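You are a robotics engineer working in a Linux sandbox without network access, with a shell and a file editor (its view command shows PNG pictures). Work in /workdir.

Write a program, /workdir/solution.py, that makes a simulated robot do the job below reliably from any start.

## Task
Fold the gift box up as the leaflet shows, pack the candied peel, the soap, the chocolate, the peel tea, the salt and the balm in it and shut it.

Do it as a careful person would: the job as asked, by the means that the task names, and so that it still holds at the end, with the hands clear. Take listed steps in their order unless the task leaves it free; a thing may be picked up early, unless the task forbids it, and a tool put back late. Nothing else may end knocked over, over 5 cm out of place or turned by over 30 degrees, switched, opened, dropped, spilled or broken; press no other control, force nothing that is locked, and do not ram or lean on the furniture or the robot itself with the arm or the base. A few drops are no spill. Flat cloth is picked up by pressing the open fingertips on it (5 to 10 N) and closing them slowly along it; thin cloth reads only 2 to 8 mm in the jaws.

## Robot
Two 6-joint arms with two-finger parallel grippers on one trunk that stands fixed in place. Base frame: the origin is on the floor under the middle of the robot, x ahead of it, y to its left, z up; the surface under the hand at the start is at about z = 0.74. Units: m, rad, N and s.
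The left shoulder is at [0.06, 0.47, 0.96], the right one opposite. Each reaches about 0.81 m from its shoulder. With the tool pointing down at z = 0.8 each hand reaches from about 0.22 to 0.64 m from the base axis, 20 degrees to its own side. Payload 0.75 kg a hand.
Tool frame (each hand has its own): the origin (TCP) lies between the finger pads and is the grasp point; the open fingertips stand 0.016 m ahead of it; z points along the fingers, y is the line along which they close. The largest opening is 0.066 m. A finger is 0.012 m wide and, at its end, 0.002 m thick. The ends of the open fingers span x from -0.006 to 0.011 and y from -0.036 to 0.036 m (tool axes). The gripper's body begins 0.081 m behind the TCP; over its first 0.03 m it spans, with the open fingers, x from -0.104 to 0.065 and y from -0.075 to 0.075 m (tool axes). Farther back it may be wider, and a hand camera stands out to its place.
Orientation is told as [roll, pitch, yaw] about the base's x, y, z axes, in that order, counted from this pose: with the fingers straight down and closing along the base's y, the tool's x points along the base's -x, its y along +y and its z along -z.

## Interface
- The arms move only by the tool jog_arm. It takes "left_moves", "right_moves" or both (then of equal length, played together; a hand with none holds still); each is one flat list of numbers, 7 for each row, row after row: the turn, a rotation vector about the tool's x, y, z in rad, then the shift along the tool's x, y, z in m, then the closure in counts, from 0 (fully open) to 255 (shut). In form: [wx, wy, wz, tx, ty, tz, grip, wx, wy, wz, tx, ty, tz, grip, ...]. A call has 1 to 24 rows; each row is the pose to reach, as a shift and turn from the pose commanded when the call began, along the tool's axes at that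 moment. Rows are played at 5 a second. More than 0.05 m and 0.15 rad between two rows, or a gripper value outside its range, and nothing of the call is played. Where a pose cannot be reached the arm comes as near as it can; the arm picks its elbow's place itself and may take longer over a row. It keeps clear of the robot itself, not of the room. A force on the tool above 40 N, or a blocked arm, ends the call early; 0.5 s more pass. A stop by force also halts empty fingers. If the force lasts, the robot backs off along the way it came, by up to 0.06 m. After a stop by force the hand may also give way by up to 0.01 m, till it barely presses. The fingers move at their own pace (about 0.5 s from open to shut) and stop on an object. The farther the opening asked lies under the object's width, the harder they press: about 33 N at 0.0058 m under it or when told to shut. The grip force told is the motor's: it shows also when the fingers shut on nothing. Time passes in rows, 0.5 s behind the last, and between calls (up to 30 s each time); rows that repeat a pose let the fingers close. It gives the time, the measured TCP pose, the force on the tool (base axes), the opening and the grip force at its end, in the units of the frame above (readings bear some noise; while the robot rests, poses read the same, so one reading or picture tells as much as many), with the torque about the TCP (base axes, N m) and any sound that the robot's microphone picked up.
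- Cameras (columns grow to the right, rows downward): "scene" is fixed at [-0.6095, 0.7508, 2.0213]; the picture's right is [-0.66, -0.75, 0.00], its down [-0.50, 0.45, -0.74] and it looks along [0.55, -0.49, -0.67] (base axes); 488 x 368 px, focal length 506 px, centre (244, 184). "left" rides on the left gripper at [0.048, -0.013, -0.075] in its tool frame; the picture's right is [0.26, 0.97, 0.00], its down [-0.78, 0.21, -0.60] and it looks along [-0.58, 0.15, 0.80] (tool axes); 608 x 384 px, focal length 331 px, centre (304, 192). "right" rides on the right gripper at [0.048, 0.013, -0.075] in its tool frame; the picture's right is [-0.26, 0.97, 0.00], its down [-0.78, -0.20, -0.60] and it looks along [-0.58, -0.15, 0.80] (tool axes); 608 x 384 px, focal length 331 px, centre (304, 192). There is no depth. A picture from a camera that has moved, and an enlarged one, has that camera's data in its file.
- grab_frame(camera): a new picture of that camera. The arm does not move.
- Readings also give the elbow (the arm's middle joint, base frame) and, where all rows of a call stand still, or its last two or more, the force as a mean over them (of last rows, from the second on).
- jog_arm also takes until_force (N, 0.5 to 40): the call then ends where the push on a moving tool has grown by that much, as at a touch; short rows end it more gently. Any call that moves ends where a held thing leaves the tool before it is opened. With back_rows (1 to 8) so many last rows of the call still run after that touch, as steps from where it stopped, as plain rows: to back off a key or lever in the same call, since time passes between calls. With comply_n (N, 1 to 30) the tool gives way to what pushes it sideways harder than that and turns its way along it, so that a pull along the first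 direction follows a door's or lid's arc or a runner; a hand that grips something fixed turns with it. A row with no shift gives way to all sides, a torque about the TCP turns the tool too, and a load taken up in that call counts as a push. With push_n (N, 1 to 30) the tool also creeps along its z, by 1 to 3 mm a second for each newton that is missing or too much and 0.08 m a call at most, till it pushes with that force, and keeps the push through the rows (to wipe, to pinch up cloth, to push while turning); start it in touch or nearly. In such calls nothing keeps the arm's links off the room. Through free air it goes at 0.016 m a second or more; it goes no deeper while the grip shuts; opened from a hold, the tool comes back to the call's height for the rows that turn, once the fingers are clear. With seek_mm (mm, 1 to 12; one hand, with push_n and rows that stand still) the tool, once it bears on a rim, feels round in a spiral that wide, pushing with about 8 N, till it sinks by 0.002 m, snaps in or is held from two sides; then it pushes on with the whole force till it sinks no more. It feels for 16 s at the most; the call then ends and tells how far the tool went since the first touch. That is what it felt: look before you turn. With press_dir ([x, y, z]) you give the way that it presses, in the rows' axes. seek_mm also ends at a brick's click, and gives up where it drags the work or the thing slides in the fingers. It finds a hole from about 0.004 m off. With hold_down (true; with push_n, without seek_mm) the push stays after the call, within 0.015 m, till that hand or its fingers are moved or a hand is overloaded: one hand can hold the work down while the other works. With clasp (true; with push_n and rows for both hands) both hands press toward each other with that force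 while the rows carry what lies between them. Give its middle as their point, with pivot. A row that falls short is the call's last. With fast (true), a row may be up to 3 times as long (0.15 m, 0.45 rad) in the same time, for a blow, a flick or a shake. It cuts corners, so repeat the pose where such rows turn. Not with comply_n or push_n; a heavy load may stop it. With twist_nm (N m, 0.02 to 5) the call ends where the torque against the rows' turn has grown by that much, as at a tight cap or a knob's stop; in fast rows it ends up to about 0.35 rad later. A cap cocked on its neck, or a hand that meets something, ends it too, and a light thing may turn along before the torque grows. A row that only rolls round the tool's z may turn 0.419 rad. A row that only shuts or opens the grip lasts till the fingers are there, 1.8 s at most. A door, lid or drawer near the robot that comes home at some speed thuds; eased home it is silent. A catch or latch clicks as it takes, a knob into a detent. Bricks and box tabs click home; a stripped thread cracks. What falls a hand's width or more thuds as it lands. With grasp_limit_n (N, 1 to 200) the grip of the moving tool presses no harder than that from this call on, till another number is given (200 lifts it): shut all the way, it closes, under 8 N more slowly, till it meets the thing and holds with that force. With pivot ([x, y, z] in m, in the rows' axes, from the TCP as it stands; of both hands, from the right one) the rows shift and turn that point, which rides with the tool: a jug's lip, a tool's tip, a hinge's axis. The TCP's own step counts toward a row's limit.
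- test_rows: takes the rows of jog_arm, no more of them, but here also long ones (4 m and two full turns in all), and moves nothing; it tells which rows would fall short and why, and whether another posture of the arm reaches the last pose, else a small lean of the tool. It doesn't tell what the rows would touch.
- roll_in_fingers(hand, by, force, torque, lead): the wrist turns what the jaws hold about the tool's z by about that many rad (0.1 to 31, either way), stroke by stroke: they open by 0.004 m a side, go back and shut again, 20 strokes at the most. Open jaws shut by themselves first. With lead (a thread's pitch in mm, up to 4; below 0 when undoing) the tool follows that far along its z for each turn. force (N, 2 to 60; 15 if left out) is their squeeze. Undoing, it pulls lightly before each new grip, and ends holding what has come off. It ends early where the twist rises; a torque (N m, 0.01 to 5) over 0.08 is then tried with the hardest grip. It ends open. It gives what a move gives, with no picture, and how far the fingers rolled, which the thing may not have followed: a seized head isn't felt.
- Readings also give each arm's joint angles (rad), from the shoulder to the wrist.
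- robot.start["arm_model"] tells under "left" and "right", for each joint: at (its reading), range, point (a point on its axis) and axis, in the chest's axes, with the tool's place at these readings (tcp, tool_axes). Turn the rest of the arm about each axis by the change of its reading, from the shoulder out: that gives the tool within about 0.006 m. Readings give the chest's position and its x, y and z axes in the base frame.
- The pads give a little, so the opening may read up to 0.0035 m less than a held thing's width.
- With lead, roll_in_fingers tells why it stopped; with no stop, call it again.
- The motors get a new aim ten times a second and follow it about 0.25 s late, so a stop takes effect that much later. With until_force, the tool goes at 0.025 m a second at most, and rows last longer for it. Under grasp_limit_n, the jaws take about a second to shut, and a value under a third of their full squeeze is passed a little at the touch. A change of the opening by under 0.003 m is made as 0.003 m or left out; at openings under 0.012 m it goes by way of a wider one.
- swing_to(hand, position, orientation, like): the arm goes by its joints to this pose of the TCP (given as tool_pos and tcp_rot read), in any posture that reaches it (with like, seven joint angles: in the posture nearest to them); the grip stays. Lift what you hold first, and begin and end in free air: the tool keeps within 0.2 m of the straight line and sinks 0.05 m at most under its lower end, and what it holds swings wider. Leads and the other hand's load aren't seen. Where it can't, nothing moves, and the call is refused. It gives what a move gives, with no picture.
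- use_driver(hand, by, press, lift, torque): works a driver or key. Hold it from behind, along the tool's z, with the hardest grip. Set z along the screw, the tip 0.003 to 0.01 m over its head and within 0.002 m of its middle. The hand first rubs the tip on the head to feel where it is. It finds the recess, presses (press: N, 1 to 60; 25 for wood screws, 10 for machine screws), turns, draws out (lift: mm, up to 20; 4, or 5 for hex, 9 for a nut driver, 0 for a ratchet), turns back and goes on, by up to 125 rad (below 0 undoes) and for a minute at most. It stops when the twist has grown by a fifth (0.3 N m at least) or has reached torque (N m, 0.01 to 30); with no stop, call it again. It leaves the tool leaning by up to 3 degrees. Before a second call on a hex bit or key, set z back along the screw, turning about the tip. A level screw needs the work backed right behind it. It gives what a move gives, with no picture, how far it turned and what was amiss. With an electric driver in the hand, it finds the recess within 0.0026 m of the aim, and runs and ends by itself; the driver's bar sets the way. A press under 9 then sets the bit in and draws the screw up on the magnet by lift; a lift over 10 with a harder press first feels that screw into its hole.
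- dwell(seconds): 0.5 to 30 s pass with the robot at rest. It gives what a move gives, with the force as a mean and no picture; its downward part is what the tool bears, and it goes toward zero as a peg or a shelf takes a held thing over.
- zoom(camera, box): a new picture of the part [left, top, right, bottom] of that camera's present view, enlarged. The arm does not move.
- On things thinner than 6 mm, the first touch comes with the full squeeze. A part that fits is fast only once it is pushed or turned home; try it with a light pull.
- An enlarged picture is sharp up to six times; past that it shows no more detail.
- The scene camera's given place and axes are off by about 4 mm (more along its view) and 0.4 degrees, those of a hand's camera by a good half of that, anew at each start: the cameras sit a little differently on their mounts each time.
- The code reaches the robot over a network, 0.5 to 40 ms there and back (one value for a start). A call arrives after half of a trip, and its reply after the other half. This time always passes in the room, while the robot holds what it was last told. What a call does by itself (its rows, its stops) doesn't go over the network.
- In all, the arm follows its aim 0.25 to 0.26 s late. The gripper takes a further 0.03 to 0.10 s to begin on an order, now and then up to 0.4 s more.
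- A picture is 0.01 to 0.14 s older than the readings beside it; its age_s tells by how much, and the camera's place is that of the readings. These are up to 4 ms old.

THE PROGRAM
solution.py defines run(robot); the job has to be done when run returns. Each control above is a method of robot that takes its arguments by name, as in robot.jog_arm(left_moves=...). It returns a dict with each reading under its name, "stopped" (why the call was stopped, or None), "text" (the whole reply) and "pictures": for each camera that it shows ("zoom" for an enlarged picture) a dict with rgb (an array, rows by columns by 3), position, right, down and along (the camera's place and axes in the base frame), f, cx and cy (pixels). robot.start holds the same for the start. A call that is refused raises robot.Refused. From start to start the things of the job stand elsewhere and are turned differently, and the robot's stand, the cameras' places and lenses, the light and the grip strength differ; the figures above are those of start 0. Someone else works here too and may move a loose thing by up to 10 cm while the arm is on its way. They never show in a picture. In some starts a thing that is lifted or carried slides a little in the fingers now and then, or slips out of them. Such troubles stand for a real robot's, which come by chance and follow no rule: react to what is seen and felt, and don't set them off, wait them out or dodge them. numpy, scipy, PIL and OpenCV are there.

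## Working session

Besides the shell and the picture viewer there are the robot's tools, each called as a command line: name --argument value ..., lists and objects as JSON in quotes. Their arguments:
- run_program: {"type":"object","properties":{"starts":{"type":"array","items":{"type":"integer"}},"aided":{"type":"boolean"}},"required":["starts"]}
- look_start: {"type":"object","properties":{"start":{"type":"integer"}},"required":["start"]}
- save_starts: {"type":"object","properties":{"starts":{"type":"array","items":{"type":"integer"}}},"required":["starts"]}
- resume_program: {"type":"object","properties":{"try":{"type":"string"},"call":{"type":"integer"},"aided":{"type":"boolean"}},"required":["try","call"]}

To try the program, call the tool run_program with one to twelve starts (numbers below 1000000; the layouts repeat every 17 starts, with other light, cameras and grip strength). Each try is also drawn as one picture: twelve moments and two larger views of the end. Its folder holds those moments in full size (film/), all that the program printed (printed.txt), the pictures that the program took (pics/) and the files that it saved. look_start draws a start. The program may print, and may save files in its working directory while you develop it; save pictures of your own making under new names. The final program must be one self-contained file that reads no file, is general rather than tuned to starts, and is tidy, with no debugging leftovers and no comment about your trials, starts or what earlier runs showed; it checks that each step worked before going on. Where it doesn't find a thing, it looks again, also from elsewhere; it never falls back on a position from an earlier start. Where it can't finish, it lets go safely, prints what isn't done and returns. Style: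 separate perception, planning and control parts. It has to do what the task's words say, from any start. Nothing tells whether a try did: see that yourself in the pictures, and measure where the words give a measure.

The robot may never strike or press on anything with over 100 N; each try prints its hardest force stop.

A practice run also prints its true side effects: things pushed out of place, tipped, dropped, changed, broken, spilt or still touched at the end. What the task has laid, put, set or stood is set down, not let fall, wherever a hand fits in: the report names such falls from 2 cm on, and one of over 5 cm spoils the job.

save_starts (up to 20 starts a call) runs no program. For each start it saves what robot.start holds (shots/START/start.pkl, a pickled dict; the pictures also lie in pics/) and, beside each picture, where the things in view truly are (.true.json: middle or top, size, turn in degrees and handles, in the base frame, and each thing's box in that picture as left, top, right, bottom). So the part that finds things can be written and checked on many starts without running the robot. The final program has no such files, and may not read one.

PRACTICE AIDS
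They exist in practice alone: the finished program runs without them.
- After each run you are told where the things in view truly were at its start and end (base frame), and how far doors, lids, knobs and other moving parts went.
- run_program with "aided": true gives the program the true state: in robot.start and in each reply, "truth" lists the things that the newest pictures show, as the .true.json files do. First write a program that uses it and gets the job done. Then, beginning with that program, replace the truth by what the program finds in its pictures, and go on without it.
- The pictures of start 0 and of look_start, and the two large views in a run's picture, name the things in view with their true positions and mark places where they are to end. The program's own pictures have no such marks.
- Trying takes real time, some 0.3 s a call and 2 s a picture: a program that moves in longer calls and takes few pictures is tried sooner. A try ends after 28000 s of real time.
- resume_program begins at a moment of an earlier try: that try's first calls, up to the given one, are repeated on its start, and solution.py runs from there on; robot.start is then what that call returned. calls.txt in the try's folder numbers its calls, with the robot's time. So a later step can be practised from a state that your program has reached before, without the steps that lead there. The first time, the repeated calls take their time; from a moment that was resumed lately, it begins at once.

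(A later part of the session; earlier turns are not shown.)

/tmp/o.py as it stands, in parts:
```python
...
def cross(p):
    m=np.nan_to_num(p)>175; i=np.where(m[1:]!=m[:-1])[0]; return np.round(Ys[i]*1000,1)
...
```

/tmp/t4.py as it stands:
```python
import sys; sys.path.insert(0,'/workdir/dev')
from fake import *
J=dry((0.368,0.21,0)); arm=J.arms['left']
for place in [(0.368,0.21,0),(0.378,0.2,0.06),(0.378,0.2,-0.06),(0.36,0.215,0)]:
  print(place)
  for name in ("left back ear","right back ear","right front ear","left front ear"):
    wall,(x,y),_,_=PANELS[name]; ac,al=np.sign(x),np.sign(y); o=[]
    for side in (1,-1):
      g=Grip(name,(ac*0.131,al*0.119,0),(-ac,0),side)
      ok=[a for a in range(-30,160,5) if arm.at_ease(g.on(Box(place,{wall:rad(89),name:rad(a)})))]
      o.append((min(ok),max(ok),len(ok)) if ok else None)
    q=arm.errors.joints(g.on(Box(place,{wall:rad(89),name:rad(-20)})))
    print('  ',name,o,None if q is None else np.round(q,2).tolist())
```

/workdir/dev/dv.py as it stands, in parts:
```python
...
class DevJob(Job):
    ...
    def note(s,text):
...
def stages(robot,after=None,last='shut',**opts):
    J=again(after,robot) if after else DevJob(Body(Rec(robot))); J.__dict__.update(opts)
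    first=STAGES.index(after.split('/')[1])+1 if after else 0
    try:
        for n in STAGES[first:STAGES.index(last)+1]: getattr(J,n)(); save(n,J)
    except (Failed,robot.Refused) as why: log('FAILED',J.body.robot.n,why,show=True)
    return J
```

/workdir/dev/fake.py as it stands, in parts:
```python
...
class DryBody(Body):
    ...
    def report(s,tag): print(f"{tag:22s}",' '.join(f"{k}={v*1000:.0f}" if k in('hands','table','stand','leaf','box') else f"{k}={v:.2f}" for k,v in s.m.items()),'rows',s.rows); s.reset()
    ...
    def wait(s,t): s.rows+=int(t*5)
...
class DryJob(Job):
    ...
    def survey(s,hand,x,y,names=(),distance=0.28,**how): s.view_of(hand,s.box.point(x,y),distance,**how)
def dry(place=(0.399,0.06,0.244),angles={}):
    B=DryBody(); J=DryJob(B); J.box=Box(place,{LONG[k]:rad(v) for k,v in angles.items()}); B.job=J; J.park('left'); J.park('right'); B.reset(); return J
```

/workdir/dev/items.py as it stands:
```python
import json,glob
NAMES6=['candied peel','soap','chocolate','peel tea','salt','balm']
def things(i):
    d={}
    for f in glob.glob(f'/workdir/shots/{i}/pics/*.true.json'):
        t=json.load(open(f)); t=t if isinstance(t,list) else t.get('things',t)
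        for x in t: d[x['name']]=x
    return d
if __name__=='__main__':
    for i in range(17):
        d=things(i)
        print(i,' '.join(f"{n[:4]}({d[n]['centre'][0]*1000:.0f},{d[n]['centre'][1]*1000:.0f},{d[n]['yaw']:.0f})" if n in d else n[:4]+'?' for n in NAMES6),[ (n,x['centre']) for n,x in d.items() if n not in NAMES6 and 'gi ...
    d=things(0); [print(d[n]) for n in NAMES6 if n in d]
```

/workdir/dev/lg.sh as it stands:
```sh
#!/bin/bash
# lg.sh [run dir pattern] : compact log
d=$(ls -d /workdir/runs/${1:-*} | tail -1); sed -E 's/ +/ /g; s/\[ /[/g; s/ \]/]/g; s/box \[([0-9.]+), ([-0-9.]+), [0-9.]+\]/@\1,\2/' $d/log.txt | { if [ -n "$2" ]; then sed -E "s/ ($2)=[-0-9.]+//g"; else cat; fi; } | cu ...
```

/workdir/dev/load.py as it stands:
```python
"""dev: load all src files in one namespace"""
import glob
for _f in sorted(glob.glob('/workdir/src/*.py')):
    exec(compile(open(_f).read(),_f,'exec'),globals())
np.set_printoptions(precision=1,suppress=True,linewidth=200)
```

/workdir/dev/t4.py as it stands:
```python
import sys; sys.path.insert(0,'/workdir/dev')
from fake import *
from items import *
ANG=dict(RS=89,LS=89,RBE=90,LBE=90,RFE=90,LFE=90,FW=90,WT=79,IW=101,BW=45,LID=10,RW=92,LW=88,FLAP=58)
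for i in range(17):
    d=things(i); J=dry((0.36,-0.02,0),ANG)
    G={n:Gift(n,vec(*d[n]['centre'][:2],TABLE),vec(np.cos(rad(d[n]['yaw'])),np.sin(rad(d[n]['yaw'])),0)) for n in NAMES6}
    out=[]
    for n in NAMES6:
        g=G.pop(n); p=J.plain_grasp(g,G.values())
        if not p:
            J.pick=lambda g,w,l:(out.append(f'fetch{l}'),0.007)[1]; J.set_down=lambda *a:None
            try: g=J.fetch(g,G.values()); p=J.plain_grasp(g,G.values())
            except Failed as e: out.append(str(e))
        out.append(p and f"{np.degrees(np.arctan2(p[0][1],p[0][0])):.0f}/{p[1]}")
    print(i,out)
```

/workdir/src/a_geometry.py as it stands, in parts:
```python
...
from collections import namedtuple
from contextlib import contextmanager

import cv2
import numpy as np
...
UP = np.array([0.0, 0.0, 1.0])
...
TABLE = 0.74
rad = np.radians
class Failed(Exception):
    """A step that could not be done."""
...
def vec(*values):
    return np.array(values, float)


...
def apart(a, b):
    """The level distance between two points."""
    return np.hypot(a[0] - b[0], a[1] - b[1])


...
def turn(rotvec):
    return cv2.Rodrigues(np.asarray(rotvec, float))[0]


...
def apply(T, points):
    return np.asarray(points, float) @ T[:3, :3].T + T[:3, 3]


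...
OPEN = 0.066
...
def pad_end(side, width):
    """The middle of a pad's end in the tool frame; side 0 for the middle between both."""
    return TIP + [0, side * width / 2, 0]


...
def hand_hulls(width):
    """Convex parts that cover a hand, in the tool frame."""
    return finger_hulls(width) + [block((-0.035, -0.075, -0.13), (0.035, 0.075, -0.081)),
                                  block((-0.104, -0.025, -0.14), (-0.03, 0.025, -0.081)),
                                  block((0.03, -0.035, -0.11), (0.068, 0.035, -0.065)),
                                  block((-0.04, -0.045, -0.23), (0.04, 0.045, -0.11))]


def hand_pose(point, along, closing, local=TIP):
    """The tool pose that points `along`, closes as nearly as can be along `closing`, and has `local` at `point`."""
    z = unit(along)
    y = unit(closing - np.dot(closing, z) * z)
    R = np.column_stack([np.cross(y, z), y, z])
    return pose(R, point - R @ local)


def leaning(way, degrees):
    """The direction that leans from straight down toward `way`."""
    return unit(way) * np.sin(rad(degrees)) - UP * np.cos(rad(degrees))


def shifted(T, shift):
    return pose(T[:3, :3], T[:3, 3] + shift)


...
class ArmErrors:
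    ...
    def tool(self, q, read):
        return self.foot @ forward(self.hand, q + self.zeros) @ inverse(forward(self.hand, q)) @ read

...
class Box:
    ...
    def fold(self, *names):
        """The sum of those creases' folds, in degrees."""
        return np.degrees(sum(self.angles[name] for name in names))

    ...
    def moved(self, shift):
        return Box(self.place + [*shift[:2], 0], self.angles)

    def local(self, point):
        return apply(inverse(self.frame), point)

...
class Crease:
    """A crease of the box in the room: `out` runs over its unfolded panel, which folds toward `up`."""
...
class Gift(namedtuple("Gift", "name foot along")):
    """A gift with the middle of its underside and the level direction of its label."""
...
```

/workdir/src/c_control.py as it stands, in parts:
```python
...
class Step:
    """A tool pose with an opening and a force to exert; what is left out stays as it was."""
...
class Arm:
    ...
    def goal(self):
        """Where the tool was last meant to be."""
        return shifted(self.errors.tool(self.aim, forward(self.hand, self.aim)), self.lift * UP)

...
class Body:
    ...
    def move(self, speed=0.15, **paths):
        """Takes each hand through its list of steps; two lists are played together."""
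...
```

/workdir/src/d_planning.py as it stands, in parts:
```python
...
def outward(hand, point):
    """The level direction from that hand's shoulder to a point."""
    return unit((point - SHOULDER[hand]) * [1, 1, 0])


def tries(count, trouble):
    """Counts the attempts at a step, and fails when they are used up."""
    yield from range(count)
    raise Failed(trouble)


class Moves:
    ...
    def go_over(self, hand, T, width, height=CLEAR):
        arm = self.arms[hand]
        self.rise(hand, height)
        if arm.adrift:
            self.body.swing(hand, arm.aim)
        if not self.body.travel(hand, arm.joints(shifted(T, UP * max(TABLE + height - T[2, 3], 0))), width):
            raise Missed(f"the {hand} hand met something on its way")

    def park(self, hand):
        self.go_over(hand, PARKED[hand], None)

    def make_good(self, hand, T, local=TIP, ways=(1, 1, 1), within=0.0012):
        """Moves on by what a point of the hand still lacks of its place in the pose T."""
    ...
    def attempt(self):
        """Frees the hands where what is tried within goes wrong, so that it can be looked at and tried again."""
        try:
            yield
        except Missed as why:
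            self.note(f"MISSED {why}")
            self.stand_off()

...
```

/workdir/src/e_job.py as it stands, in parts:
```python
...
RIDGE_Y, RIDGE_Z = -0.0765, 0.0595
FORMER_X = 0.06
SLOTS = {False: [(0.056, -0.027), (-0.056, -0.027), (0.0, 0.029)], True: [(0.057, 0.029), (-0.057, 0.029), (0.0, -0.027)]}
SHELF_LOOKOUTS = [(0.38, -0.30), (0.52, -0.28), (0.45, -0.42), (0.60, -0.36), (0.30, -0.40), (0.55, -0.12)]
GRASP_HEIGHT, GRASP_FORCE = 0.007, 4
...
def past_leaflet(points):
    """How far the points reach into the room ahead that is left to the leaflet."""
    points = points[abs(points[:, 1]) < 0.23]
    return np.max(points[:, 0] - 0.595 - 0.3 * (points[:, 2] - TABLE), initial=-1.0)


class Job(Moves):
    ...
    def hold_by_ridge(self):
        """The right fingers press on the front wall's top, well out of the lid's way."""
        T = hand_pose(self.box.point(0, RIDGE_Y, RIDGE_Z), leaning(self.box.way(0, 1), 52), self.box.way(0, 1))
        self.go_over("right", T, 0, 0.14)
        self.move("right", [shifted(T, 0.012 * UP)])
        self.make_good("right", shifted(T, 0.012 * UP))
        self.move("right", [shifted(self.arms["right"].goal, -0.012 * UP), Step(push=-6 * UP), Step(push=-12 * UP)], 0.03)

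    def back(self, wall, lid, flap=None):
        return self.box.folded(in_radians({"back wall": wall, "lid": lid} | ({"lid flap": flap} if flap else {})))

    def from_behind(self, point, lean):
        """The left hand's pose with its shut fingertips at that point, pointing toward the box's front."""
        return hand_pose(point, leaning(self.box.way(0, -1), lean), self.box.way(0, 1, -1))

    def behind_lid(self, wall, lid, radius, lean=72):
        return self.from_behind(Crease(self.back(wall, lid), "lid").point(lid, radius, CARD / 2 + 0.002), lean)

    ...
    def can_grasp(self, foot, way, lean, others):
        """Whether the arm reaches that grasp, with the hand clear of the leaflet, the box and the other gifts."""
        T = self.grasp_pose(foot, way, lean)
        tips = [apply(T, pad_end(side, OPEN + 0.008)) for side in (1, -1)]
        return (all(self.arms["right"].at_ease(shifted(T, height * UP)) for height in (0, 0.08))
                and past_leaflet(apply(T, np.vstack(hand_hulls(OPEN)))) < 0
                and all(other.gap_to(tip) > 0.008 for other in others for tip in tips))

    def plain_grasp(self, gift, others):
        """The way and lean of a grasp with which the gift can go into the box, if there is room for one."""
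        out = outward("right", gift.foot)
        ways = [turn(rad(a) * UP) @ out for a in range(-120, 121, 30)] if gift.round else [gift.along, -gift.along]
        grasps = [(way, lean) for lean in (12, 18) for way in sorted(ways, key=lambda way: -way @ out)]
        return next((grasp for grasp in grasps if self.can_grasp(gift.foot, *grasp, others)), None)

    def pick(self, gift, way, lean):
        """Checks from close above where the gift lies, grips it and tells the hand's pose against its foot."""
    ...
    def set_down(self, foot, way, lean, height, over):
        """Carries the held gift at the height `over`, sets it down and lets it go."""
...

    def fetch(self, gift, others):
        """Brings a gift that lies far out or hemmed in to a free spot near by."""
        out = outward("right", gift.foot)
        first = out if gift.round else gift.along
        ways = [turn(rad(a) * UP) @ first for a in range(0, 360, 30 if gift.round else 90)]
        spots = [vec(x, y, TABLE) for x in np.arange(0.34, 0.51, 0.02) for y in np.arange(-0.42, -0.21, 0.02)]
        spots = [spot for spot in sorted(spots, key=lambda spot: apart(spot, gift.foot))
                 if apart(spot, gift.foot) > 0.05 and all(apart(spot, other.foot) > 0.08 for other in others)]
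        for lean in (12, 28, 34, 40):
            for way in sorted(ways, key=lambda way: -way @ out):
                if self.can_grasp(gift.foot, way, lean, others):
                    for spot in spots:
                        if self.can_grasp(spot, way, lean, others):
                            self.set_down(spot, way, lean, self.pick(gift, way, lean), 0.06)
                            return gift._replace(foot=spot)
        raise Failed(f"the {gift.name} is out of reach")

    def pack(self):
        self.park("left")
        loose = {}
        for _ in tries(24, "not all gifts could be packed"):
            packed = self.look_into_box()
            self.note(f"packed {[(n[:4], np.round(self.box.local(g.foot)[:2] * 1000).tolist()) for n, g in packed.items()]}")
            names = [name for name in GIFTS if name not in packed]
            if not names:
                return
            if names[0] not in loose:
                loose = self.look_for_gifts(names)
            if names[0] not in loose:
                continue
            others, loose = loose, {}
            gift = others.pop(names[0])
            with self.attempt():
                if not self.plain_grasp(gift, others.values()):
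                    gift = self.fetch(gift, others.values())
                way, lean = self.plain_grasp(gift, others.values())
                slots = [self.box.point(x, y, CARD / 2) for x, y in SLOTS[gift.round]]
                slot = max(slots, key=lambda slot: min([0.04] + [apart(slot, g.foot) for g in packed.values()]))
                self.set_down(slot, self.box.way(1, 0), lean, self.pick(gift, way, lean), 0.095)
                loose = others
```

View /workdir/m.png

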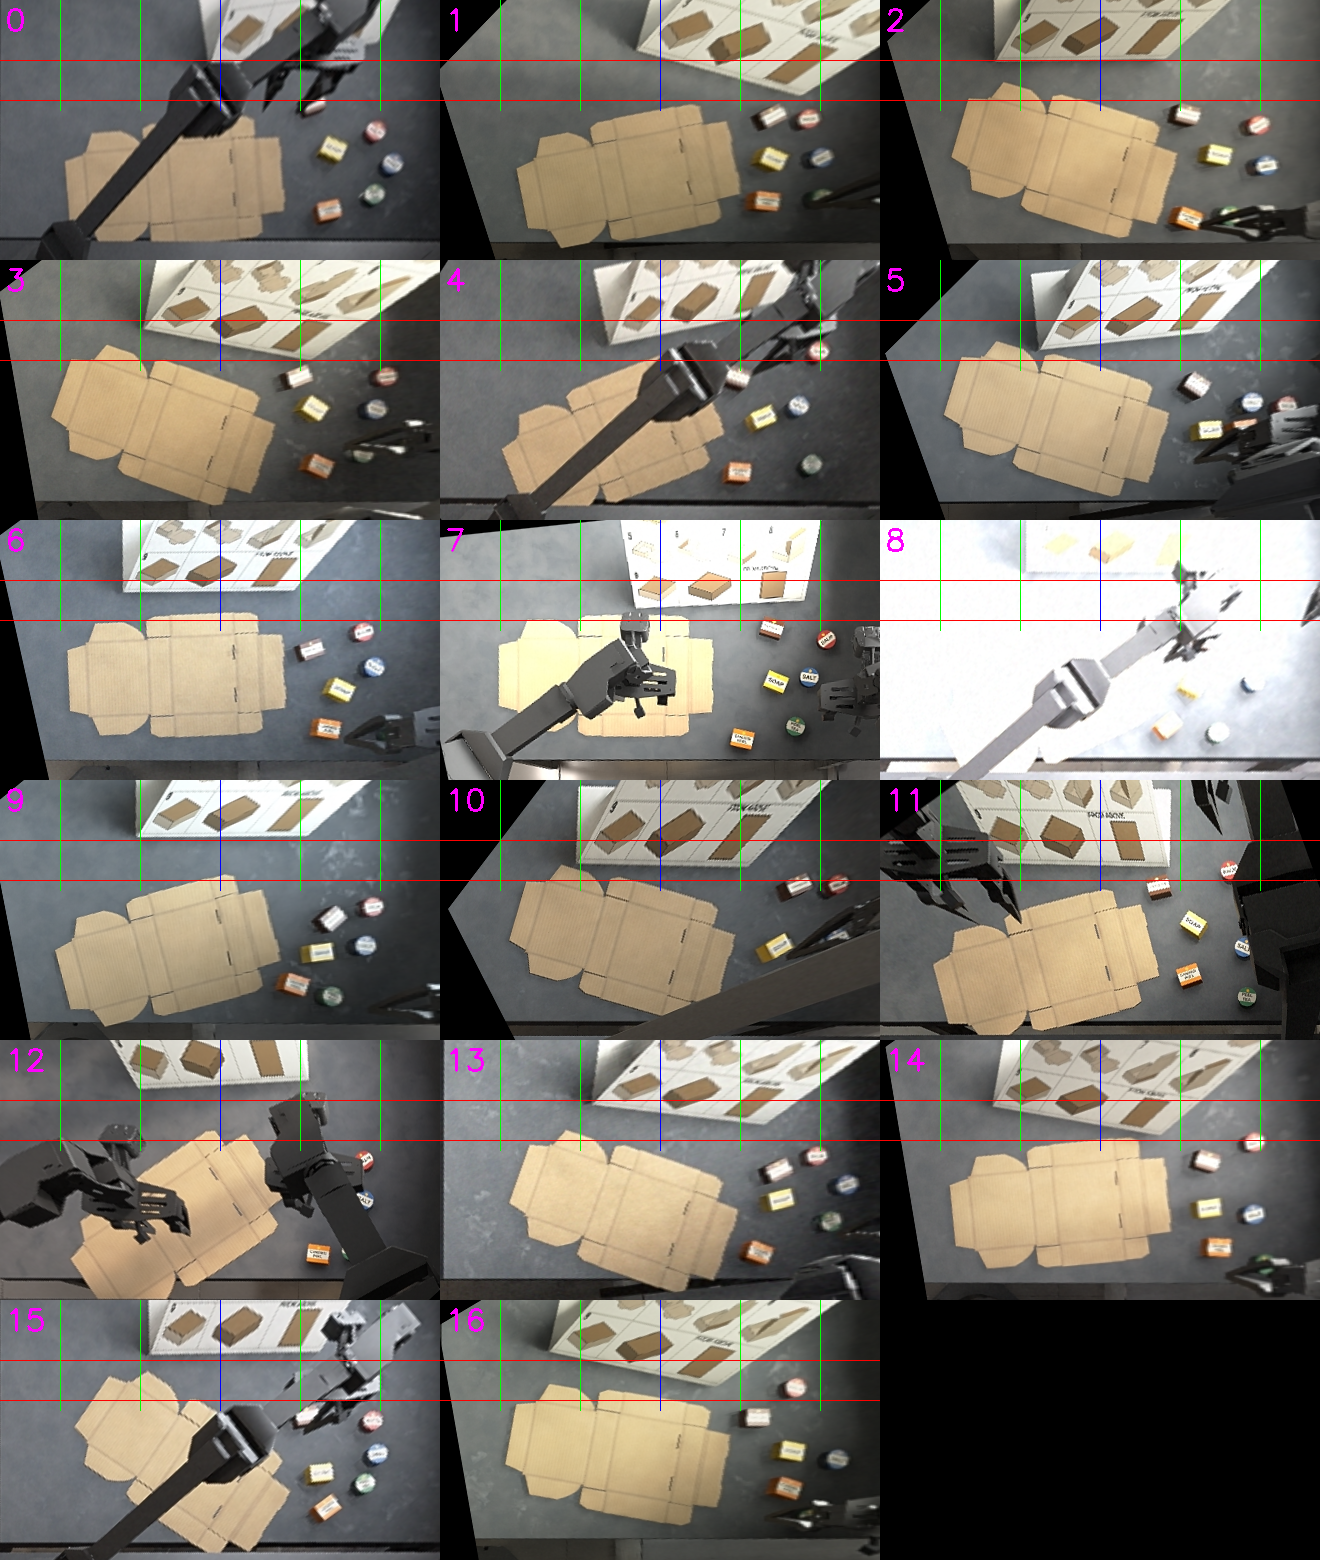

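```bash
cd /workdir && python3 - <<'E'
p='src/e_job.py'; s=open(p).read()
s=s.replace("points = points[abs(points[:, 1]) < 0.23]","points = points[points[:, 1] < 0.23]")
s=s.replace('''        """Whether the arm reaches that grasp, with the hand clear of the leaflet, the box and the other gifts."""
''','''        """Whether the arm reaches that grasp, with the hand clear of the leaflet and the other gifts."""
''')
s=s.replace("and past_leaflet(apply(T, np.vstack(hand_hulls(OPEN)))) < 0","and past_leaflet(apply(T, np.vstack(hand_hulls(OPEN)))) < max(past_leaflet(foot[None]) + 0.03, 0)")
a=s.index('    def fetch(self'); b=s.index('    def pack(self')
s=s[:a]+'''    def fetch(self, gift, others):
        """Brings a gift that lies far out or hemmed in to a free spot near by, where a plain grasp takes it."""
        out = outward("right", gift.foot)
        ways = [turn(rad(a) * UP) @ gift.along for a in range(0, 360, 30 if gift.round else 90)]
        grasps = [(way, lean) for lean in (12, 28, 34, 40) for way in sorted(ways, key=lambda way: -way @ out)]
        spots = [vec(x, y, TABLE) for x in np.arange(0.34, 0.53, 0.03) for y in np.arange(-0.42, -0.2, 0.03)]
        spots = [spot for spot in sorted(spots, key=lambda spot: apart(spot, gift.foot))
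                 if apart(spot, gift.foot) > 0.05 and all(apart(spot, other.foot) > 0.08 for other in others)]
        for way, lean in (grasp for grasp in grasps if self.can_grasp(gift.foot, *grasp, others)):
            for spot, R in product(spots, [turn(rad(a) * UP) for a in (0, 40, -40, 80, -80)]):
                there = Gift(gift.name, spot, R @ gift.along)
                if self.can_grasp(spot, R @ way, lean, others) and self.plain_grasp(there, others):
                    self.set_down(spot, R @ way, lean, self.pick(gift, way, lean), 0.06)
                    return there
        raise Failed(f"the {gift.name} is out of reach")

'''+s[b:]
open(p,'w').write(s)
p='src/a_geometry.py'; s=open(p).read()
s=s.replace("from contextlib import contextmanager\n","from contextlib import contextmanager\nfrom itertools import product\n")
open(p,'w').write(s)
E
cd /tmp && python3 /workdir/dev/t4.py
cat > /workdir/solution.py <<'E'
import sys; sys.path.insert(0,'/workdir/dev')
from dv import *
def run(robot):
    stages(robot,'072_start11/raise_back_wall','pack',verbose=True,watch='right')
E
```

```text
0 ['102/12', '66/12', 'fetch28', '-31/12', '-39/12', '10/12', '13/12']
1 ['83/12', '66/12', '-62/18', '79/12', '15/12', '46/12']
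2 ['69/12', '78/12', 'fetch28', '75/12', '-26/12', '13/12', '12/12']
3 ['65/12', '56/12', 'fetch28', '-28/12', '-7/12', '14/12', '-51/12']
4 ['85/12', '113/12', '72/12', '81/12', '18/12', '-51/18']
5 ['97/12', '93/12', '56/12', '-30/12', '17/12', '6/12']
6 ['80/12', '64/12', '110/12', '74/12', '15/12', '45/18']
7 ['77/12', '67/12', 'fetch28', '73/12', '-33/12', '15/12', '7/12']
8 ['131/12', '63/12', '81/12', '97/12', '14/12', 'fetch28', '27/12']
9 ['72/12', '97/12', '-48/12', '71/12', '20/12', '14/12']
10 ['114/12', '-59/12', 'the chocolate is out of reach', None, '-31/12', '11/12', 'fetch28', '10/12']
11 ['109/12', '57/12', 'fetch28', '103/12', '-38/12', '16/12', '44/18']
12 ['83/12', '88/12', 'fetch28', '-23/12', '-31/12', '16/12', '13/12']
13 ['70/12', '106/12', '116/12', '-11/12', '10/12', '16/12']
14 ['87/12', '98/12', '73/12', '-40/12', '18/12', '-48/18']
15 ['126/12', '96/12', 'fetch28', '-40/12', '23/12', '15/12', '14/12']
16 ['72/12', '79/12', '89/12', '-29/12', '11/12', '48/18']
```

```bash
cd /workdir && sed -i 's/for lean in (12, 28, 34, 40) for way/for lean in (12, 18, 24, 28, 34, 40, 0) for way/' src/e_job.py && cd /tmp && python3 /workdir/dev/t4.py | grep -c reach
```

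```text
0
```

resume_program --try "072_start11" --call 991 --aided true

```text
start 11: the program ran to its end; ended at 1673 s after 220 calls; force stops 4, the hardest at 40 N; side effects: none; picture: runs/073_start11/film.png
truly, at the start (base frame, m): gift box middle [0.399, 0.06, 0.741], turned 14.0 degrees; candied peel middle [0.353, -0.23, 0.749], turned -71.0 degrees; gift box inside top [0.398, 0.061, 0.743], turned 14.0 degrees; soap middle [0.479, -0.242, 0.749], turned -123.0 degrees; chocolate middle [0.572, -0.156, 0.748], turned -77.0 degrees; peel tea middle [0.299, -0.372, 0.749], turned -97.0 degrees; salt middle [0.419, -0.365, 0.749], turned -114.0 degrees; balm middle [0.607, -0.331, 0.748], turned -76.0 degrees; gift box left side middle [0.278, 0.029, 0.741], turned to 0.0 degrees (shut 90.0, open 0.0); gift box left front ear middle [0.305, -0.075, 0.741], turned to -0.0 degrees (shut 90.0, open 0.0); gift box left back ear middle [0.252, 0.133, 0.741], turned to 0.0 degrees (shut 90.0, open 0.0); gift box front wall middle [0.426, -0.046, 0.741], turned to -0.0 degrees (shut 90.0, open 0.0); gift box wall top middle [0.433, -0.076, 0.741], turned to -0.0 degrees (shut 90.0, open 0.0); gift box back wall middle [0.372, 0.166, 0.741], turned to -0.0 degrees (shut 90.0, open 0.0); gift box inner wall middle [0.441, -0.106, 0.741], turned to -0.0 degrees (shut 90.0, open 0.0); gift box left lid wing middle [0.236, 0.242, 0.741], turned to 0.0 degrees (shut 90.0, open 0.0)
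truly, at the end (base frame, m): gift box middle [0.358, -0.026, 0.741], turned 1.0 degrees; candied peel middle [0.414, -0.054, 0.752], turned -178.0 degrees; gift box inside top [0.358, -0.024, 0.743], turned 1.0 degrees; soap middle [0.302, -0.054, 0.752], turned -179.0 degrees; chocolate middle [0.361, 0.006, 0.751], turned 179.0 degrees; peel tea middle [0.415, 0.003, 0.752], turned -180.0 degrees; salt middle [0.3, 0.002, 0.752], turned -132.0 degrees; balm middle [0.362, -0.053, 0.751], turned -120.0 degrees; gift box wall top middle [0.359, -0.105, 0.797], turned to 78.4 degrees (shut 90.0, open 0.0); gift box lid flap middle [0.356, 0.188, 0.916], turned to 60.7 degrees (shut 90.0, open 0.0); gift box left front ear middle [0.291, -0.105, 0.77], turned to 89.6 degrees (shut 90.0, open 0.0); gift box inner wall middle [0.359, -0.101, 0.771], turned to 100.7 degrees (shut 90.0, open 0.0); gift box front wall middle [0.359, -0.108, 0.769], turned to 89.6 degrees (shut 90.0, open 0.0); gift box left side middle [0.261, -0.027, 0.769], turned to 88.8 degrees (shut 90.0, open 0.0); gift box right front ear middle [0.426, -0.104, 0.769], turned to 89.6 degrees (shut 90.0, open 0.0); gift box left back ear middle [0.289, 0.054, 0.77], turned to 85.1 degrees (shut 90.0, open 0.0)
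truly, parts that move: gift box left side turns from 90 (shut) to 0 (open) degrees: 0 at the start, 0 to 146.9 on the way, 88.8 at the end; gift box left front ear turns from 90 (shut) to 0 (open) degrees: -0 at the start, -25.3 to 155.9 on the way, 89.6 at the end; gift box left back ear turns from 90 (shut) to 0 (open) degrees: 0 at the start, -25.6 to 155.2 on the way, 85.1 at the end; gift box front wall turns from 90 (shut) to 0 (open) degrees: -0 at the start, -5.4 to 90.5 on the way, 89.6 at the end; gift box wall top turns from 90 (shut) to 0 (open) degrees: -0 at the start, -0.4 to 80.3 on the way, 78.4 at the end; gift box back wall turns from 90 (shut) to 0 (open) degrees: -0 at the start, -1.5 to 90.5 on the way, 40.9 at the end; gift box inner wall turns from 90 (shut) to 0 (open) degrees: -0 at the start, -0 to 131.1 on the way, 100.7 at the end; gift box left lid wing turns from 90 (shut) to 0 (open) degrees: 0 at the start, 0 to 147.4 on the way, 86.9 at the end
CKPT pack 1211 box [0.358, -0.026, 0.741] y1 t0 LS=88.8 LBE=85.1 RFE=89.6 LFE=89.6 FW=89.6 WT=78.4 IW=100.7 FLAP=60.7
```

```bash
cd /workdir && dev/lg.sh '' 'RS|LS|RBE|LBE|RFE|LFE|FW|WT|IW|RW|LW|FLAP'
```

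```text
[995] packed []: (358.5,-18.8,-0.1) BW=45 LID=8 sh=0.96 | @0.36,-0.016 y0 t0
[1005] glance candied peel far=[350.9 -232.7] near=[352.1 -233.3] true=[0.353, -0.23, 0.749]
[1018] picked: R w=41.4 sq=5 F=3 e=[-0.7 -1. -2.2] | @0.36,-0.016 y0 t0
[1029] down: R w=41.6 sq=4 F=8 e=[1.9 0.8 5.3] | @0.361,-0.015 y0 t0 BW=42.4
[1035] packed [('cand', [55.0, -24.0])]: (359.3,-23.3,-0.3) BW=44 LID=8 sh=0.97 | @0.361,-0.02 y0 t0
[1039] glance soap far=[476.3 -242.1] near=[476.3 -243.4] true=[0.479, -0.242, 0.749]
[1050] picked: R w=39.7 sq=5 F=2 e=[2.2 1.1 0.7] | @0.361,-0.02 y0 t0 LID=10
[1057] down: R w=39.7 sq=5 F=2 e=[0.8 0.2 1.1] | @0.361,-0.02 y0 t0 BW=41.8
[1063] packed [('cand', [55.0, -24.0]), ('soap', [-55.0, -24.0])]: (358.5,-24.5,0.3) BW=44 LID=8 sh=0.94 | @0.36,-0.022 y0 t0
[1067] glance chocolate far=[568.6 -158.7] near=[567.9 -158.2] true=[0.572, -0.156, 0.748]
[1078] picked: R w=51.9 sq=3 F=9 e=[1.2 -0.9 0.3] | @0.36,-0.022 y0 t0
[1084] down: R w=51.9 sq=2 F=8 e=[-0.6 0.1 0.7] | @0.36,-0.022 y0 t0 LID=9.8
[1091] glance chocolate far=[520. -210.] near=[523.7 -210.3] true=[0.525, -0.207, 0.748]
[1102] picked: R w=41.8 sq=2 F=3 e=[-2.3 0.3 -3.2] | @0.36,-0.022 y0 t0 LID=9.8
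[1111] down: R w=42.0 sq=2 F=5 e=[0.6 -1.3 0.3] | @0.36,-0.022 y0 t0 BW=41.4
[1117] packed [('cand', [55.0, -24.0]), ('soap', [-55.0, -24.0]), ('choc', [2.0, 27.0])]: (358.5,-24.9,0.4) BW=44 LID=8 sh=0.94 | @0.36,-0.022 y0 t0
[1121] glance peel tea far=[296.4 -372.] near=[296.5 -373.4] true=[0.299, -0.372, 0.749]
[1130] picked: R w=45.6 sq=3 F=3 e=[-3.6 -1.6 -2.4] | @0.36,-0.022 y0 t0 LID=9.8
[1140] down: R w=45.6 sq=4 F=4 e=[0.1 0. -0.8] | @0.36,-0.022 y0 t0 BW=41.4
[1146] packed [('peel', [57.0, 30.0]), ('cand', [55.0, -27.0]), ('soap', [-55.0, -24.0]), ('choc', [2.0, 28.0])]: (358.9,-24.9,0.3) BW=44 LID=8 sh=0.96 | @0.36,-0.022 y0 t0
[1150] glance salt far=[416. -365.9] near=[416.1 -365.5] true=[0.419, -0.365, 0.749]
[1163] picked: R w=45.4 sq=5 F=2 e=[1.1 -0.1 -0.7] | @0.36,-0.022 y0 t0 LID=9.8
[1175] down: R w=45.4 sq=5 F=11 e=[0.7 2.1 5.4] | @0.36,-0.022 y0 t0 BW=41.3
[1181] packed [('salt', [-58.0, 30.0]), ('peel', [58.0, 29.0]), ('cand', [55.0, -27.0]), ('soap', [-55.0, -25.0]), ('choc', [2.0, 27.0])]: (357.6,-23.5,-0.3) BW=43 LID=8 sh=0.96 | @0.359,-0.021 y0 t0
[1185] glance balm far=[603.5 -332.] near=[604.6 -332.4] true=[0.607, -0.331, 0.748]
[1195] picked: R w=43.3 sq=3 F=4 e=[-2.7 -1.2 -2.6] | @0.359,-0.021 y0 t0 LID=9.8
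[1205] down: R w=43.3 sq=3 F=5 e=[-0.4 -1.2 0.3] | @0.359,-0.022 y0 t0
[1211] packed [('salt', [-58.0, 30.0]), ('cand', [55.0, -27.0]), ('balm', [3.0, -25.0]), ('soap', [-55.0, -25.0]), ('peel', [58.0, 30.0]), ('choc', [4.0, 33.0])]: (356.5,-29.1,0.7) BW=43 LID=8 sh=0.94 | @0.358,-0.026 y1 t0
CKPT pack 1211 @0.358,-0.026 y1 t0
```

View /workdir/runs/073_start11/film.png

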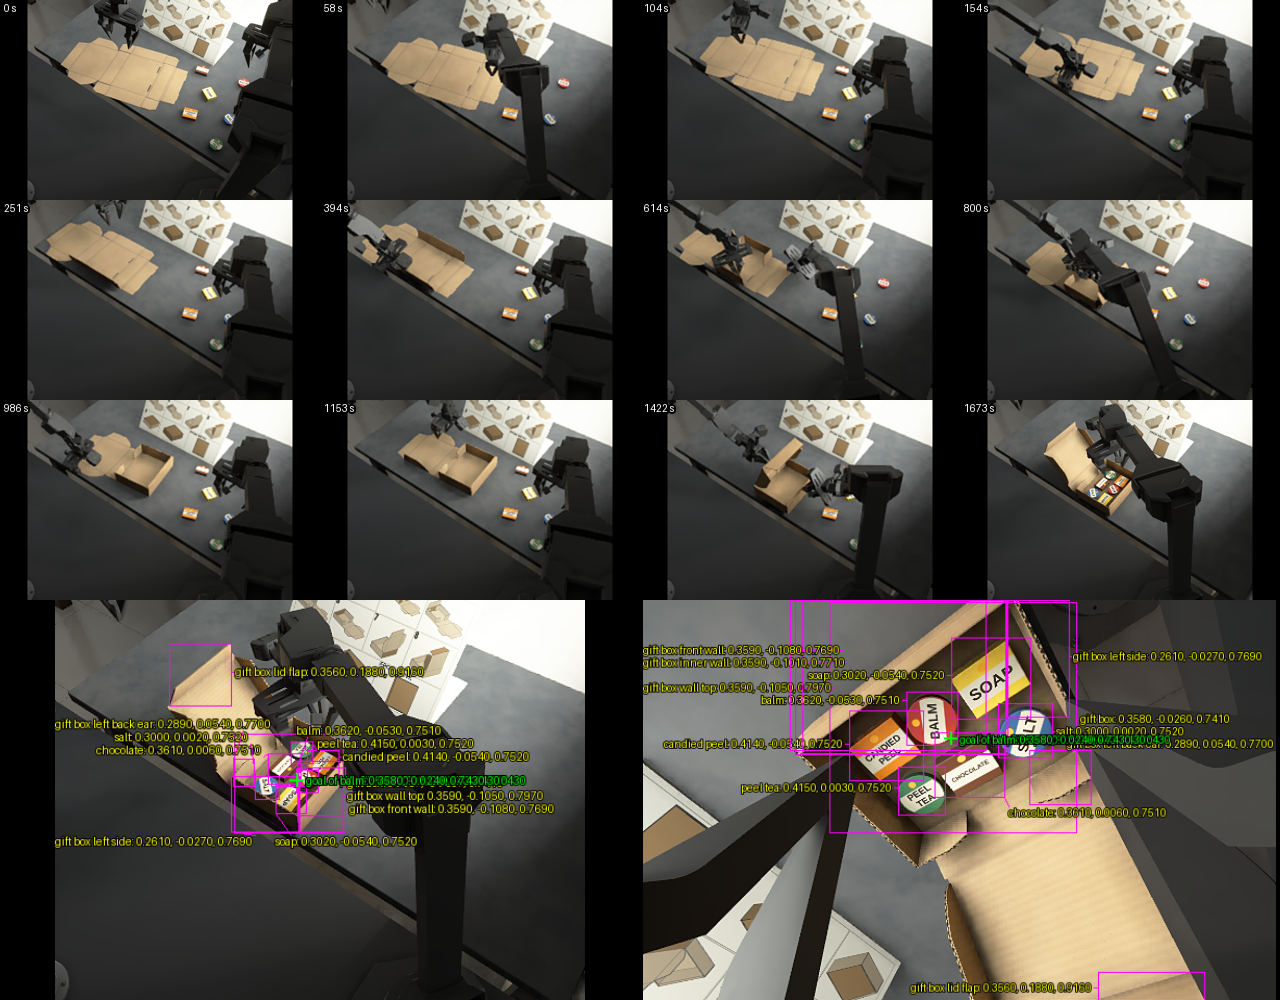

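```bash
cd /workdir && python3 - <<'E'
p='src/e_job.py'; s=open(p).read()
s=s.replace("SLOTS = {False: [(0.056, -0.027), (-0.056, -0.027), (0.0, 0.029)], True: [(0.057, 0.029), (-0.057, 0.029), (0.0, -0.027)]}",
"SLOTS = {False: [(0.056, -0.024), (-0.056, -0.024), (0.0, 0.034)],\n         True: [(0.057, 0.032), (-0.057, 0.032), (0.0, -0.023)]}")
s+='''
    # ---- shutting ----

    def tilt_lid_over(self, end=62):
        """The left fingers stand the back wall up and push the lid over, till its flap hangs above the front wall."""
        wall, lid = self.box.fold("back wall"), self.box.fold("lid")
        near = shifted(self.behind_lid(wall, lid, 0.052), self.box.way(0, 0.01))
        far = shifted(near, self.box.way(0, 0.08))
        self.go_over("left", shifted(far, self.box.way(0, 0.02)), 0, 0.17)
        self.move("left", [far, near], 0.1)
        course = np.r_[np.linspace((wall, lid, 0.052), (89, max(lid, 28), 0.052), 5),
                       np.linspace((89, max(lid, 28), 0.052), (89, end, 0.08), 5)[1:]]
        self.move("left", [self.behind_lid(*state) for state in course], 0.05)
        self.note("  tilted")
        self.box = self.back(89, end)

    def leave_ridge(self):
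        here = self.arms["right"].tool
        self.move("right", [Step(here, push=0)] + [shifted(here, self.box.way(0, y, z)) for y, z in
                                                   ((-0.004, 0.005), (-0.06, 0.01), (-0.07, 0.12))], 0.08)

    def tucker(self, lid, flap, off=0.0, force=0):
        """The open right hand astride the flap's crease: one fingertip on the lid, the other on the flap."""
        box = self.back(90, lid, flap)
        upper = Crease(box, "lid").point(lid, 0.127)
        span = upper - Crease(box, "lid flap").point(flap, 0.03, CARD / 2 + off)
        gap = min(np.linalg.norm(span), OPEN)
        return Step(hand_pose(upper, np.cross(span, box.way(1, 0)), span, pad_end(1, gap)), gap, box.way(0, force))

    def on_lid(self, lid):
        """The open right hand with just one fingertip on the lid."""
        point, inward = Crease(self.back(90, lid), "lid").point(lid, 0.127), self.box.way(0, 1)
        return Step(hand_pose(point, leaning(inward, 20), inward, pad_end(1, 0.06)), 0.06, 0)

    def take_over_lid(self):
        """The right hand comes down astride the flap's crease and holds the lid in the left one's stead."""
        lid, flap = self.box.fold("back wall", "lid") - 90, self.box.fold("lid flap")
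        over = self.tucker(lid - 12, flap, 0.012)
        self.go_over("right", over.tool, over.width, 0.22)
        self.move("right", [over])
        self.make_good("right", over.tool, within=0.002)
        self.move("right", [self.tucker(a, flap, 0.008) for a in np.linspace(lid - 6, max(lid + 2, 64), 4)], 0.05)
        self.note("  on lid")

    def feel_back_wall(self):
        """Learns from the left fingers, which lie against the back wall, how far the box has slid."""
        y = self.box.local(apply(self.arms["left"].tool, TIP))[1]
        self.box = self.box.moved(self.box.way(0, y - BACKSTOP_Y))

    def back_the_box(self):
        """The left fingers leave the lid and stand against the back wall, to take what the flap pushes back."""
        left, T = self.arms["left"], self.from_behind(self.box.point(0, BACKSTOP_Y, 0.047), 70)
        near = shifted(T, self.box.way(0, 0.03))
        self.move("left", [shifted(left.tool, self.box.way(0, 0.02, 0.01)),
                           shifted(near, self.box.way(0, 0.005, 0.04)), near], 0.08)
        self.make_good("left", near, within=0.002)
        self.note("  behind")
        self.move("left", [shifted(left.goal, self.box.way(0, -0.03))], 0.03)
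        self.make_good("left", T, ways=(0, 1, 0), within=0.002)
        self.feel_back_wall()
        self.note("  backstop")

    def tuck_flap(self, peak=106):
        """Bends the flap under and lowers the lid till the flap's edge is behind the front wall."""
        right = self.arms["right"]
        for lid, flap, force in ((65, 80, 1), (66, peak, 2)):
            self.move("right", [self.tucker(lid, flap, force=force)], 0.03)
            self.feel_back_wall()
            step = self.tucker(lid, flap)
            self.make_good("right", step.tool, pad_end(-1, step.width), (0, 1, 1), 0.0015)
            self.note(f"  tuck {lid} {flap}")
        lead = right.goal[:3, 3] - step.tool[:3, 3]
        steps = self.tucker(71, peak), self.tucker(76, peak - 4)
        self.move("right", [Step(shifted(step.tool, lead), step.width) for step in steps], 0.03)
        self.note("  in")
        self.move("right", [self.on_lid(76)], 0.03)

    def press_lid_home(self):
        left, right, shut = self.arms["left"], self.arms["right"], self.on_lid(91)
        self.move("right", [self.on_lid(84), shut], 0.03)
        self.make_good("right", shut.tool, pad_end(1, shut.width), (0, 0, 1))
        self.body.wait(8.0)
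        self.note("  down")
        self.move("left", [shifted(left.tool, self.box.way(0, 0.03, 0.03))], 0.05)
        self.note("  left off")
        self.move("right", [shifted(right.goal, 0.005 * UP), shifted(right.goal, 0.04 * UP)], 0.02)
        self.note("  right off")
        self.box = self.back(88, 93, 87)

    def shut(self):
        for _ in tries(4, "the lid would not stay shut"):
            with self.attempt():
                self.hold_by_ridge()
                self.tilt_lid_over()
                self.leave_ridge()
                self.survey("right", 0, -0.02, ["lid"], 0.36, slope=50)
                self.note("half shut")
                self.take_over_lid()
                self.back_the_box()
                self.tuck_flap()
                self.press_lid_home()
            self.park("left")
            self.body.wait(5.0)
            self.survey("right", 0, 0, ["lid"], 0.36, slope=50)
            self.note("shut")
            if self.box.fold("back wall", "lid") > 175:
                break
        self.park("right")
'''
s=s.replace("FORMER_X = 0.06\n","FORMER_X = 0.06\nBACKSTOP_Y = HALF_Y + CARD / 2 + 0.0015\n")
s=s.replace('for _ in tries(4, "the lid would not stay shut")','for _ in tries(1, "the lid would not stay shut")')
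open(p,'w').write(s)
E
cat > dev/t5.py <<'E'
import sys; sys.path.insert(0,'/workdir/dev')
from fake import *
ANG=dict(RS=89,LS=89,RBE=90,LBE=90,RFE=90,LFE=90,FW=90,WT=79,IW=101,BW=42,LID=10,RW=92,LW=88,FLAP=58)
J=dry((0.357,-0.025,0),ANG); J.note=lambda t:J.body.report(t)
J.shut()
E
cd /tmp && python3 /workdir/dev/t5.py
cat > /workdir/solution.py <<'E'
import sys; sys.path.insert(0,'/workdir/dev')
from dv import *
def run(robot):
    stages(robot,'073_start11/pack','shut',verbose=True,both=True,watch='right')
E
```

```text
  tilted               hands=96 table=36 stand=94 leaf=174 box=1 bend=1.65 q1=0.70 q5=1.27 q4=0.72 q3=2.04 rows 78
half shut              hands=96 table=62 stand=90 leaf=180 box=41 bend=1.86 q1=0.53 q5=0.90 q4=0.72 q3=1.64 rows 103
  on lid               hands=25 table=194 stand=109 leaf=219 box=65 bend=0.34 q1=0.89 q5=0.99 q4=1.04 q3=0.21 rows 122
  behind               hands=52 table=11 stand=110 leaf=165 box=49 bend=1.68 q1=0.73 q5=1.22 q4=0.92 q3=2.02 rows 133
  backstop             hands=231 table=11 stand=110 leaf=165 box=80 bend=1.79 q1=0.75 q5=1.21 q4=1.02 q3=2.00 rows 138
  tuck 65 80           hands=239 table=170 stand=110 leaf=211 box=58 bend=1.21 q1=0.56 q5=0.90 q4=0.80 q3=0.31 rows 144
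  tuck 66 106          hands=279 table=135 stand=110 leaf=202 box=50 bend=1.52 q1=0.44 q5=0.52 q4=0.60 q3=0.85 rows 148
  in                   hands=281 table=96 stand=110 leaf=191 box=33 bend=1.68 q1=0.47 q5=0.38 q4=0.58 q3=1.27 rows 154
  down                 hands=264 table=105 stand=110 leaf=190 box=16 bend=1.56 q1=0.52 q5=0.52 q4=0.57 q3=1.11 rows 206
  left off             hands=265 table=17 stand=110 leaf=167 box=88 bend=1.81 q1=0.73 q5=1.18 q4=1.02 q3=1.99 rows 211
  right off            hands=272 table=112 stand=110 leaf=191 box=19 bend=1.57 q1=0.52 q5=0.52 q4=0.63 q3=0.42 rows 222
shut                   hands=268 table=41 stand=81 leaf=176 box=105 bend=1.55 q1=0.64 q5=1.15 q4=0.72 q3=1.92 rows 279
```

```bash
cd /workdir && python3 - <<'E'
p='src/e_job.py'; s=open(p).read()
a=s.index('        over = self.tucker(lid - 12'); b=s.index('        self.note("  on lid")')
s=s[:a]+'''        steps = [self.tucker(a, flap, 0.006) for a in np.linspace(max(lid - 2, 54), max(lid + 2, 64), 4)]
        over = shifted(steps[0].tool, 0.015 * UP)
        self.go_over("right", over, steps[0].width, 0.17)
        self.move("right", [over])
        self.make_good("right", over, within=0.002)
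        self.move("right", steps, 0.05)
'''+s[b:]
open(p,'w').write(s)
E
cd /tmp && python3 /workdir/dev/t5.py | head -4
```

```text
  tilted               hands=96 table=36 stand=94 leaf=174 box=1 bend=1.65 q1=0.70 q5=1.27 q4=0.72 q3=2.04 rows 78
half shut              hands=96 table=62 stand=90 leaf=180 box=41 bend=1.86 q1=0.53 q5=0.90 q4=0.72 q3=1.64 rows 103
  on lid               hands=44 table=195 stand=99 leaf=219 box=64 bend=1.00 q1=0.62 q5=0.95 q4=0.99 q3=0.05 rows 119
  behind               hands=53 table=11 stand=110 leaf=165 box=49 bend=1.68 q1=0.73 q5=1.22 q4=0.92 q3=2.02 rows 130
```

resume_program --try "073_start11" --call 1211 --aided true

```text
start 11: the program ran to its end; ended at 1751 s after 67 calls; force stops 0; side effects: none; picture: runs/074_start11/film.png
truly, at the start (base frame, m): gift box middle [0.399, 0.06, 0.741], turned 14.0 degrees; candied peel middle [0.353, -0.23, 0.749], turned -71.0 degrees; gift box inside top [0.398, 0.061, 0.743], turned 14.0 degrees; soap middle [0.479, -0.242, 0.749], turned -123.0 degrees; chocolate middle [0.572, -0.156, 0.748], turned -77.0 degrees; peel tea middle [0.299, -0.372, 0.749], turned -97.0 degrees; salt middle [0.419, -0.365, 0.749], turned -114.0 degrees; balm middle [0.607, -0.331, 0.748], turned -76.0 degrees; gift box left side middle [0.278, 0.029, 0.741], turned to 0.0 degrees (shut 90.0, open 0.0); gift box left front ear middle [0.305, -0.075, 0.741], turned to -0.0 degrees (shut 90.0, open 0.0); gift box left back ear middle [0.252, 0.133, 0.741], turned to 0.0 degrees (shut 90.0, open 0.0); gift box front wall middle [0.426, -0.046, 0.741], turned to -0.0 degrees (shut 90.0, open 0.0); gift box wall top middle [0.433, -0.076, 0.741], turned to -0.0 degrees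 (shut 90.0, open 0.0); gift box back wall middle [0.372, 0.166, 0.741], turned to -0.0 degrees (shut 90.0, open 0.0); gift box inner wall middle [0.441, -0.106, 0.741], turned to -0.0 degrees (shut 90.0, open 0.0); gift box left lid wing middle [0.236, 0.242, 0.741], turned to 0.0 degrees (shut 90.0, open 0.0)
truly, at the end (base frame, m): gift box middle [0.358, -0.029, 0.741], turned 0.0 degrees; gift box wall top middle [0.358, -0.108, 0.797], turned to 78.4 degrees (shut 90.0, open 0.0); gift box front wall middle [0.358, -0.111, 0.769], turned to 89.6 degrees (shut 90.0, open 0.0); gift box inner wall middle [0.358, -0.104, 0.771], turned to 100.7 degrees (shut 90.0, open 0.0); gift box lid flap middle [0.358, -0.099, 0.77], turned to 86.4 degrees (shut 90.0, open 0.0); gift box back wall middle [0.358, 0.053, 0.769], turned to 87.8 degrees (shut 90.0, open 0.0); gift box lid middle [0.358, -0.022, 0.795], turned to 93.4 degrees (shut 90.0, open 0.0); gift box left side middle [0.261, -0.029, 0.769], turned to 89.5 degrees (shut 90.0, open 0.0); gift box left lid wing middle [0.265, -0.025, 0.774], turned to 88.1 degrees (shut 90.0, open 0.0); gift box right side middle [0.455, -0.029, 0.769], turned to 89.5 degrees (shut 90.0, open 0.0)
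truly, parts that move: gift box left side turns from 90 (shut) to 0 (open) degrees: 0 at the start, 0 to 89.5 on the way, 89.5 at the end; gift box left front ear turns from 90 (shut) to 0 (open) degrees: -0 at the start, -0 to -0 on the way, -0 at the end; gift box left back ear turns from 90 (shut) to 0 (open) degrees: 0 at the start, 0 to 90.1 on the way, 90.1 at the end; gift box front wall turns from 90 (shut) to 0 (open) degrees: -0 at the start, -0 to 89.6 on the way, 89.6 at the end; gift box wall top turns from 90 (shut) to 0 (open) degrees: -0 at the start, -0 to 78.4 on the way, 78.4 at the end; gift box back wall turns from 90 (shut) to 0 (open) degrees: -0 at the start, -0 to 90.5 on the way, 87.8 at the end; gift box inner wall turns from 90 (shut) to 0 (open) degrees: -0 at the start, -0 to 100.7 on the way, 100.7 at the end; gift box left lid wing turns from 90 (shut) to 0 (open) degrees: 0 at the start, 0 to 88.1 on the way, 88.1 at the end
CKPT shut 1278 box [0.358, -0.029, 0.741] y0 t0 RS=89.5 LS=89.5 FW=89.6 WT=78.4 IW=100.7 BW=87.8 LID=93.4 LW=88.1 FLAP=86.4
```

```bash
cd /workdir && dev/lg.sh '' 'RS|LS|RBE|LBE|RFE|LFE|FW|WT|IW'
```

```text
[1224] tilted: L w=0.6 sq=0 F=10 e=[5. 3.1 -0.6] R w=0.0 sq=0 F=11 e=[0.8 0.5 -3.4] | @0.358,-0.026 y0 t0 BW=90.5 LID=59.7 RW=93.4 LW=87.1 FLAP=60.6
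[1228] half shut: (356.8,-30.6,-0.1) BW=93 LID=57 RW=94 LW=87 FLAP=60 sh=0.95 | @0.358,-0.027 y0 t0 LID=59.4 LW=87.1 FLAP=60.6
[1234] on lid: L w=0.8 sq=0 F=8 e=[1.5 0. -0.8] R w=53.1 sq=0 F=11 e=[-0.8 2.4 2.2] | @0.358,-0.027 y0 t0 LID=62.7 LW=87.2 FLAP=60.6
[1238] behind: L w=0.8 sq=0 F=8 e=[-0.3 1.6 0.5] R w=53.1 sq=0 F=11 e=[-0.8 2.4 2.1] | @0.358,-0.027 y0 t0 BW=90.4 LID=62.7 LW=87.2 FLAP=60.6
[1242] backstop: L w=0.8 sq=0 F=9 e=[-0.3 0.5 -0.] R w=53.1 sq=0 F=12 e=[-0.8 2.4 2.1] | @0.358,-0.027 y0 t0 BW=90.4 LID=62.7 LW=87.2 FLAP=60.6
[1247] tuck 65 80: L w=0.6 sq=0 F=8 e=[0.3 0.2 -0.7] R w=43.3 sq=0 F=9 e=[-0.8 1.8 1.9] | @0.358,-0.027 y0 t0 BW=89.7 LID=66 LW=87.3 FLAP=79
[1252] tuck 66 106: L w=0.6 sq=0 F=6 e=[1.1 0.8 -1.5] R w=35.9 sq=0 F=3 e=[0.3 0.3 3.1] | @0.358,-0.027 y0 t0 BW=88.8 LID=68.2 LW=87.3 FLAP=102.2
[1256] in: L w=0.6 sq=0 F=7 e=[1.1 0.8 -1.5] R w=35.9 sq=0 F=4 e=[0.6 0.2 -0.5] | @0.358,-0.027 y0 t0 BW=88.8 LID=79.2 LW=87.6 FLAP=99.1
[1262] down: L w=0.8 sq=0 F=7 e=[1.2 0.6 -1.1] R w=60.3 sq=1 F=4 e=[-0.4 0.8 0.3] | @0.358,-0.029 y0 t0 BW=87.8 LID=93.3 LW=88.1 FLAP=86.6
[1266] left off: L w=0.8 sq=0 F=9 e=[-0.1 0.5 1.3] R w=60.3 sq=0 F=4 e=[-0.4 0.8 0.2] | @0.358,-0.029 y0 t0 BW=87.8 LID=93.3 LW=88.1 FLAP=86.6
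[1270] right off: L w=0.8 sq=0 F=10 e=[0.2 0.8 1.7] R w=60.3 sq=0 F=5 e=[0.8 -0. 1.5] | @0.358,-0.029 y0 t0 BW=87.8 LID=93.4 LW=88.1 FLAP=86.4
[1277] shut: (356.6,-32.4,-0.0) BW=88 LID=111 RW=94 LW=88 FLAP=87 sh=0.97 | @0.358,-0.029 y0 t0 BW=87.8 LID=93.4 LW=88.1 FLAP=86.4
CKPT shut 1278 @0.358,-0.029 y0 t0 BW=87.8 LID=93.4 LW=88.1 FLAP=86.4
```

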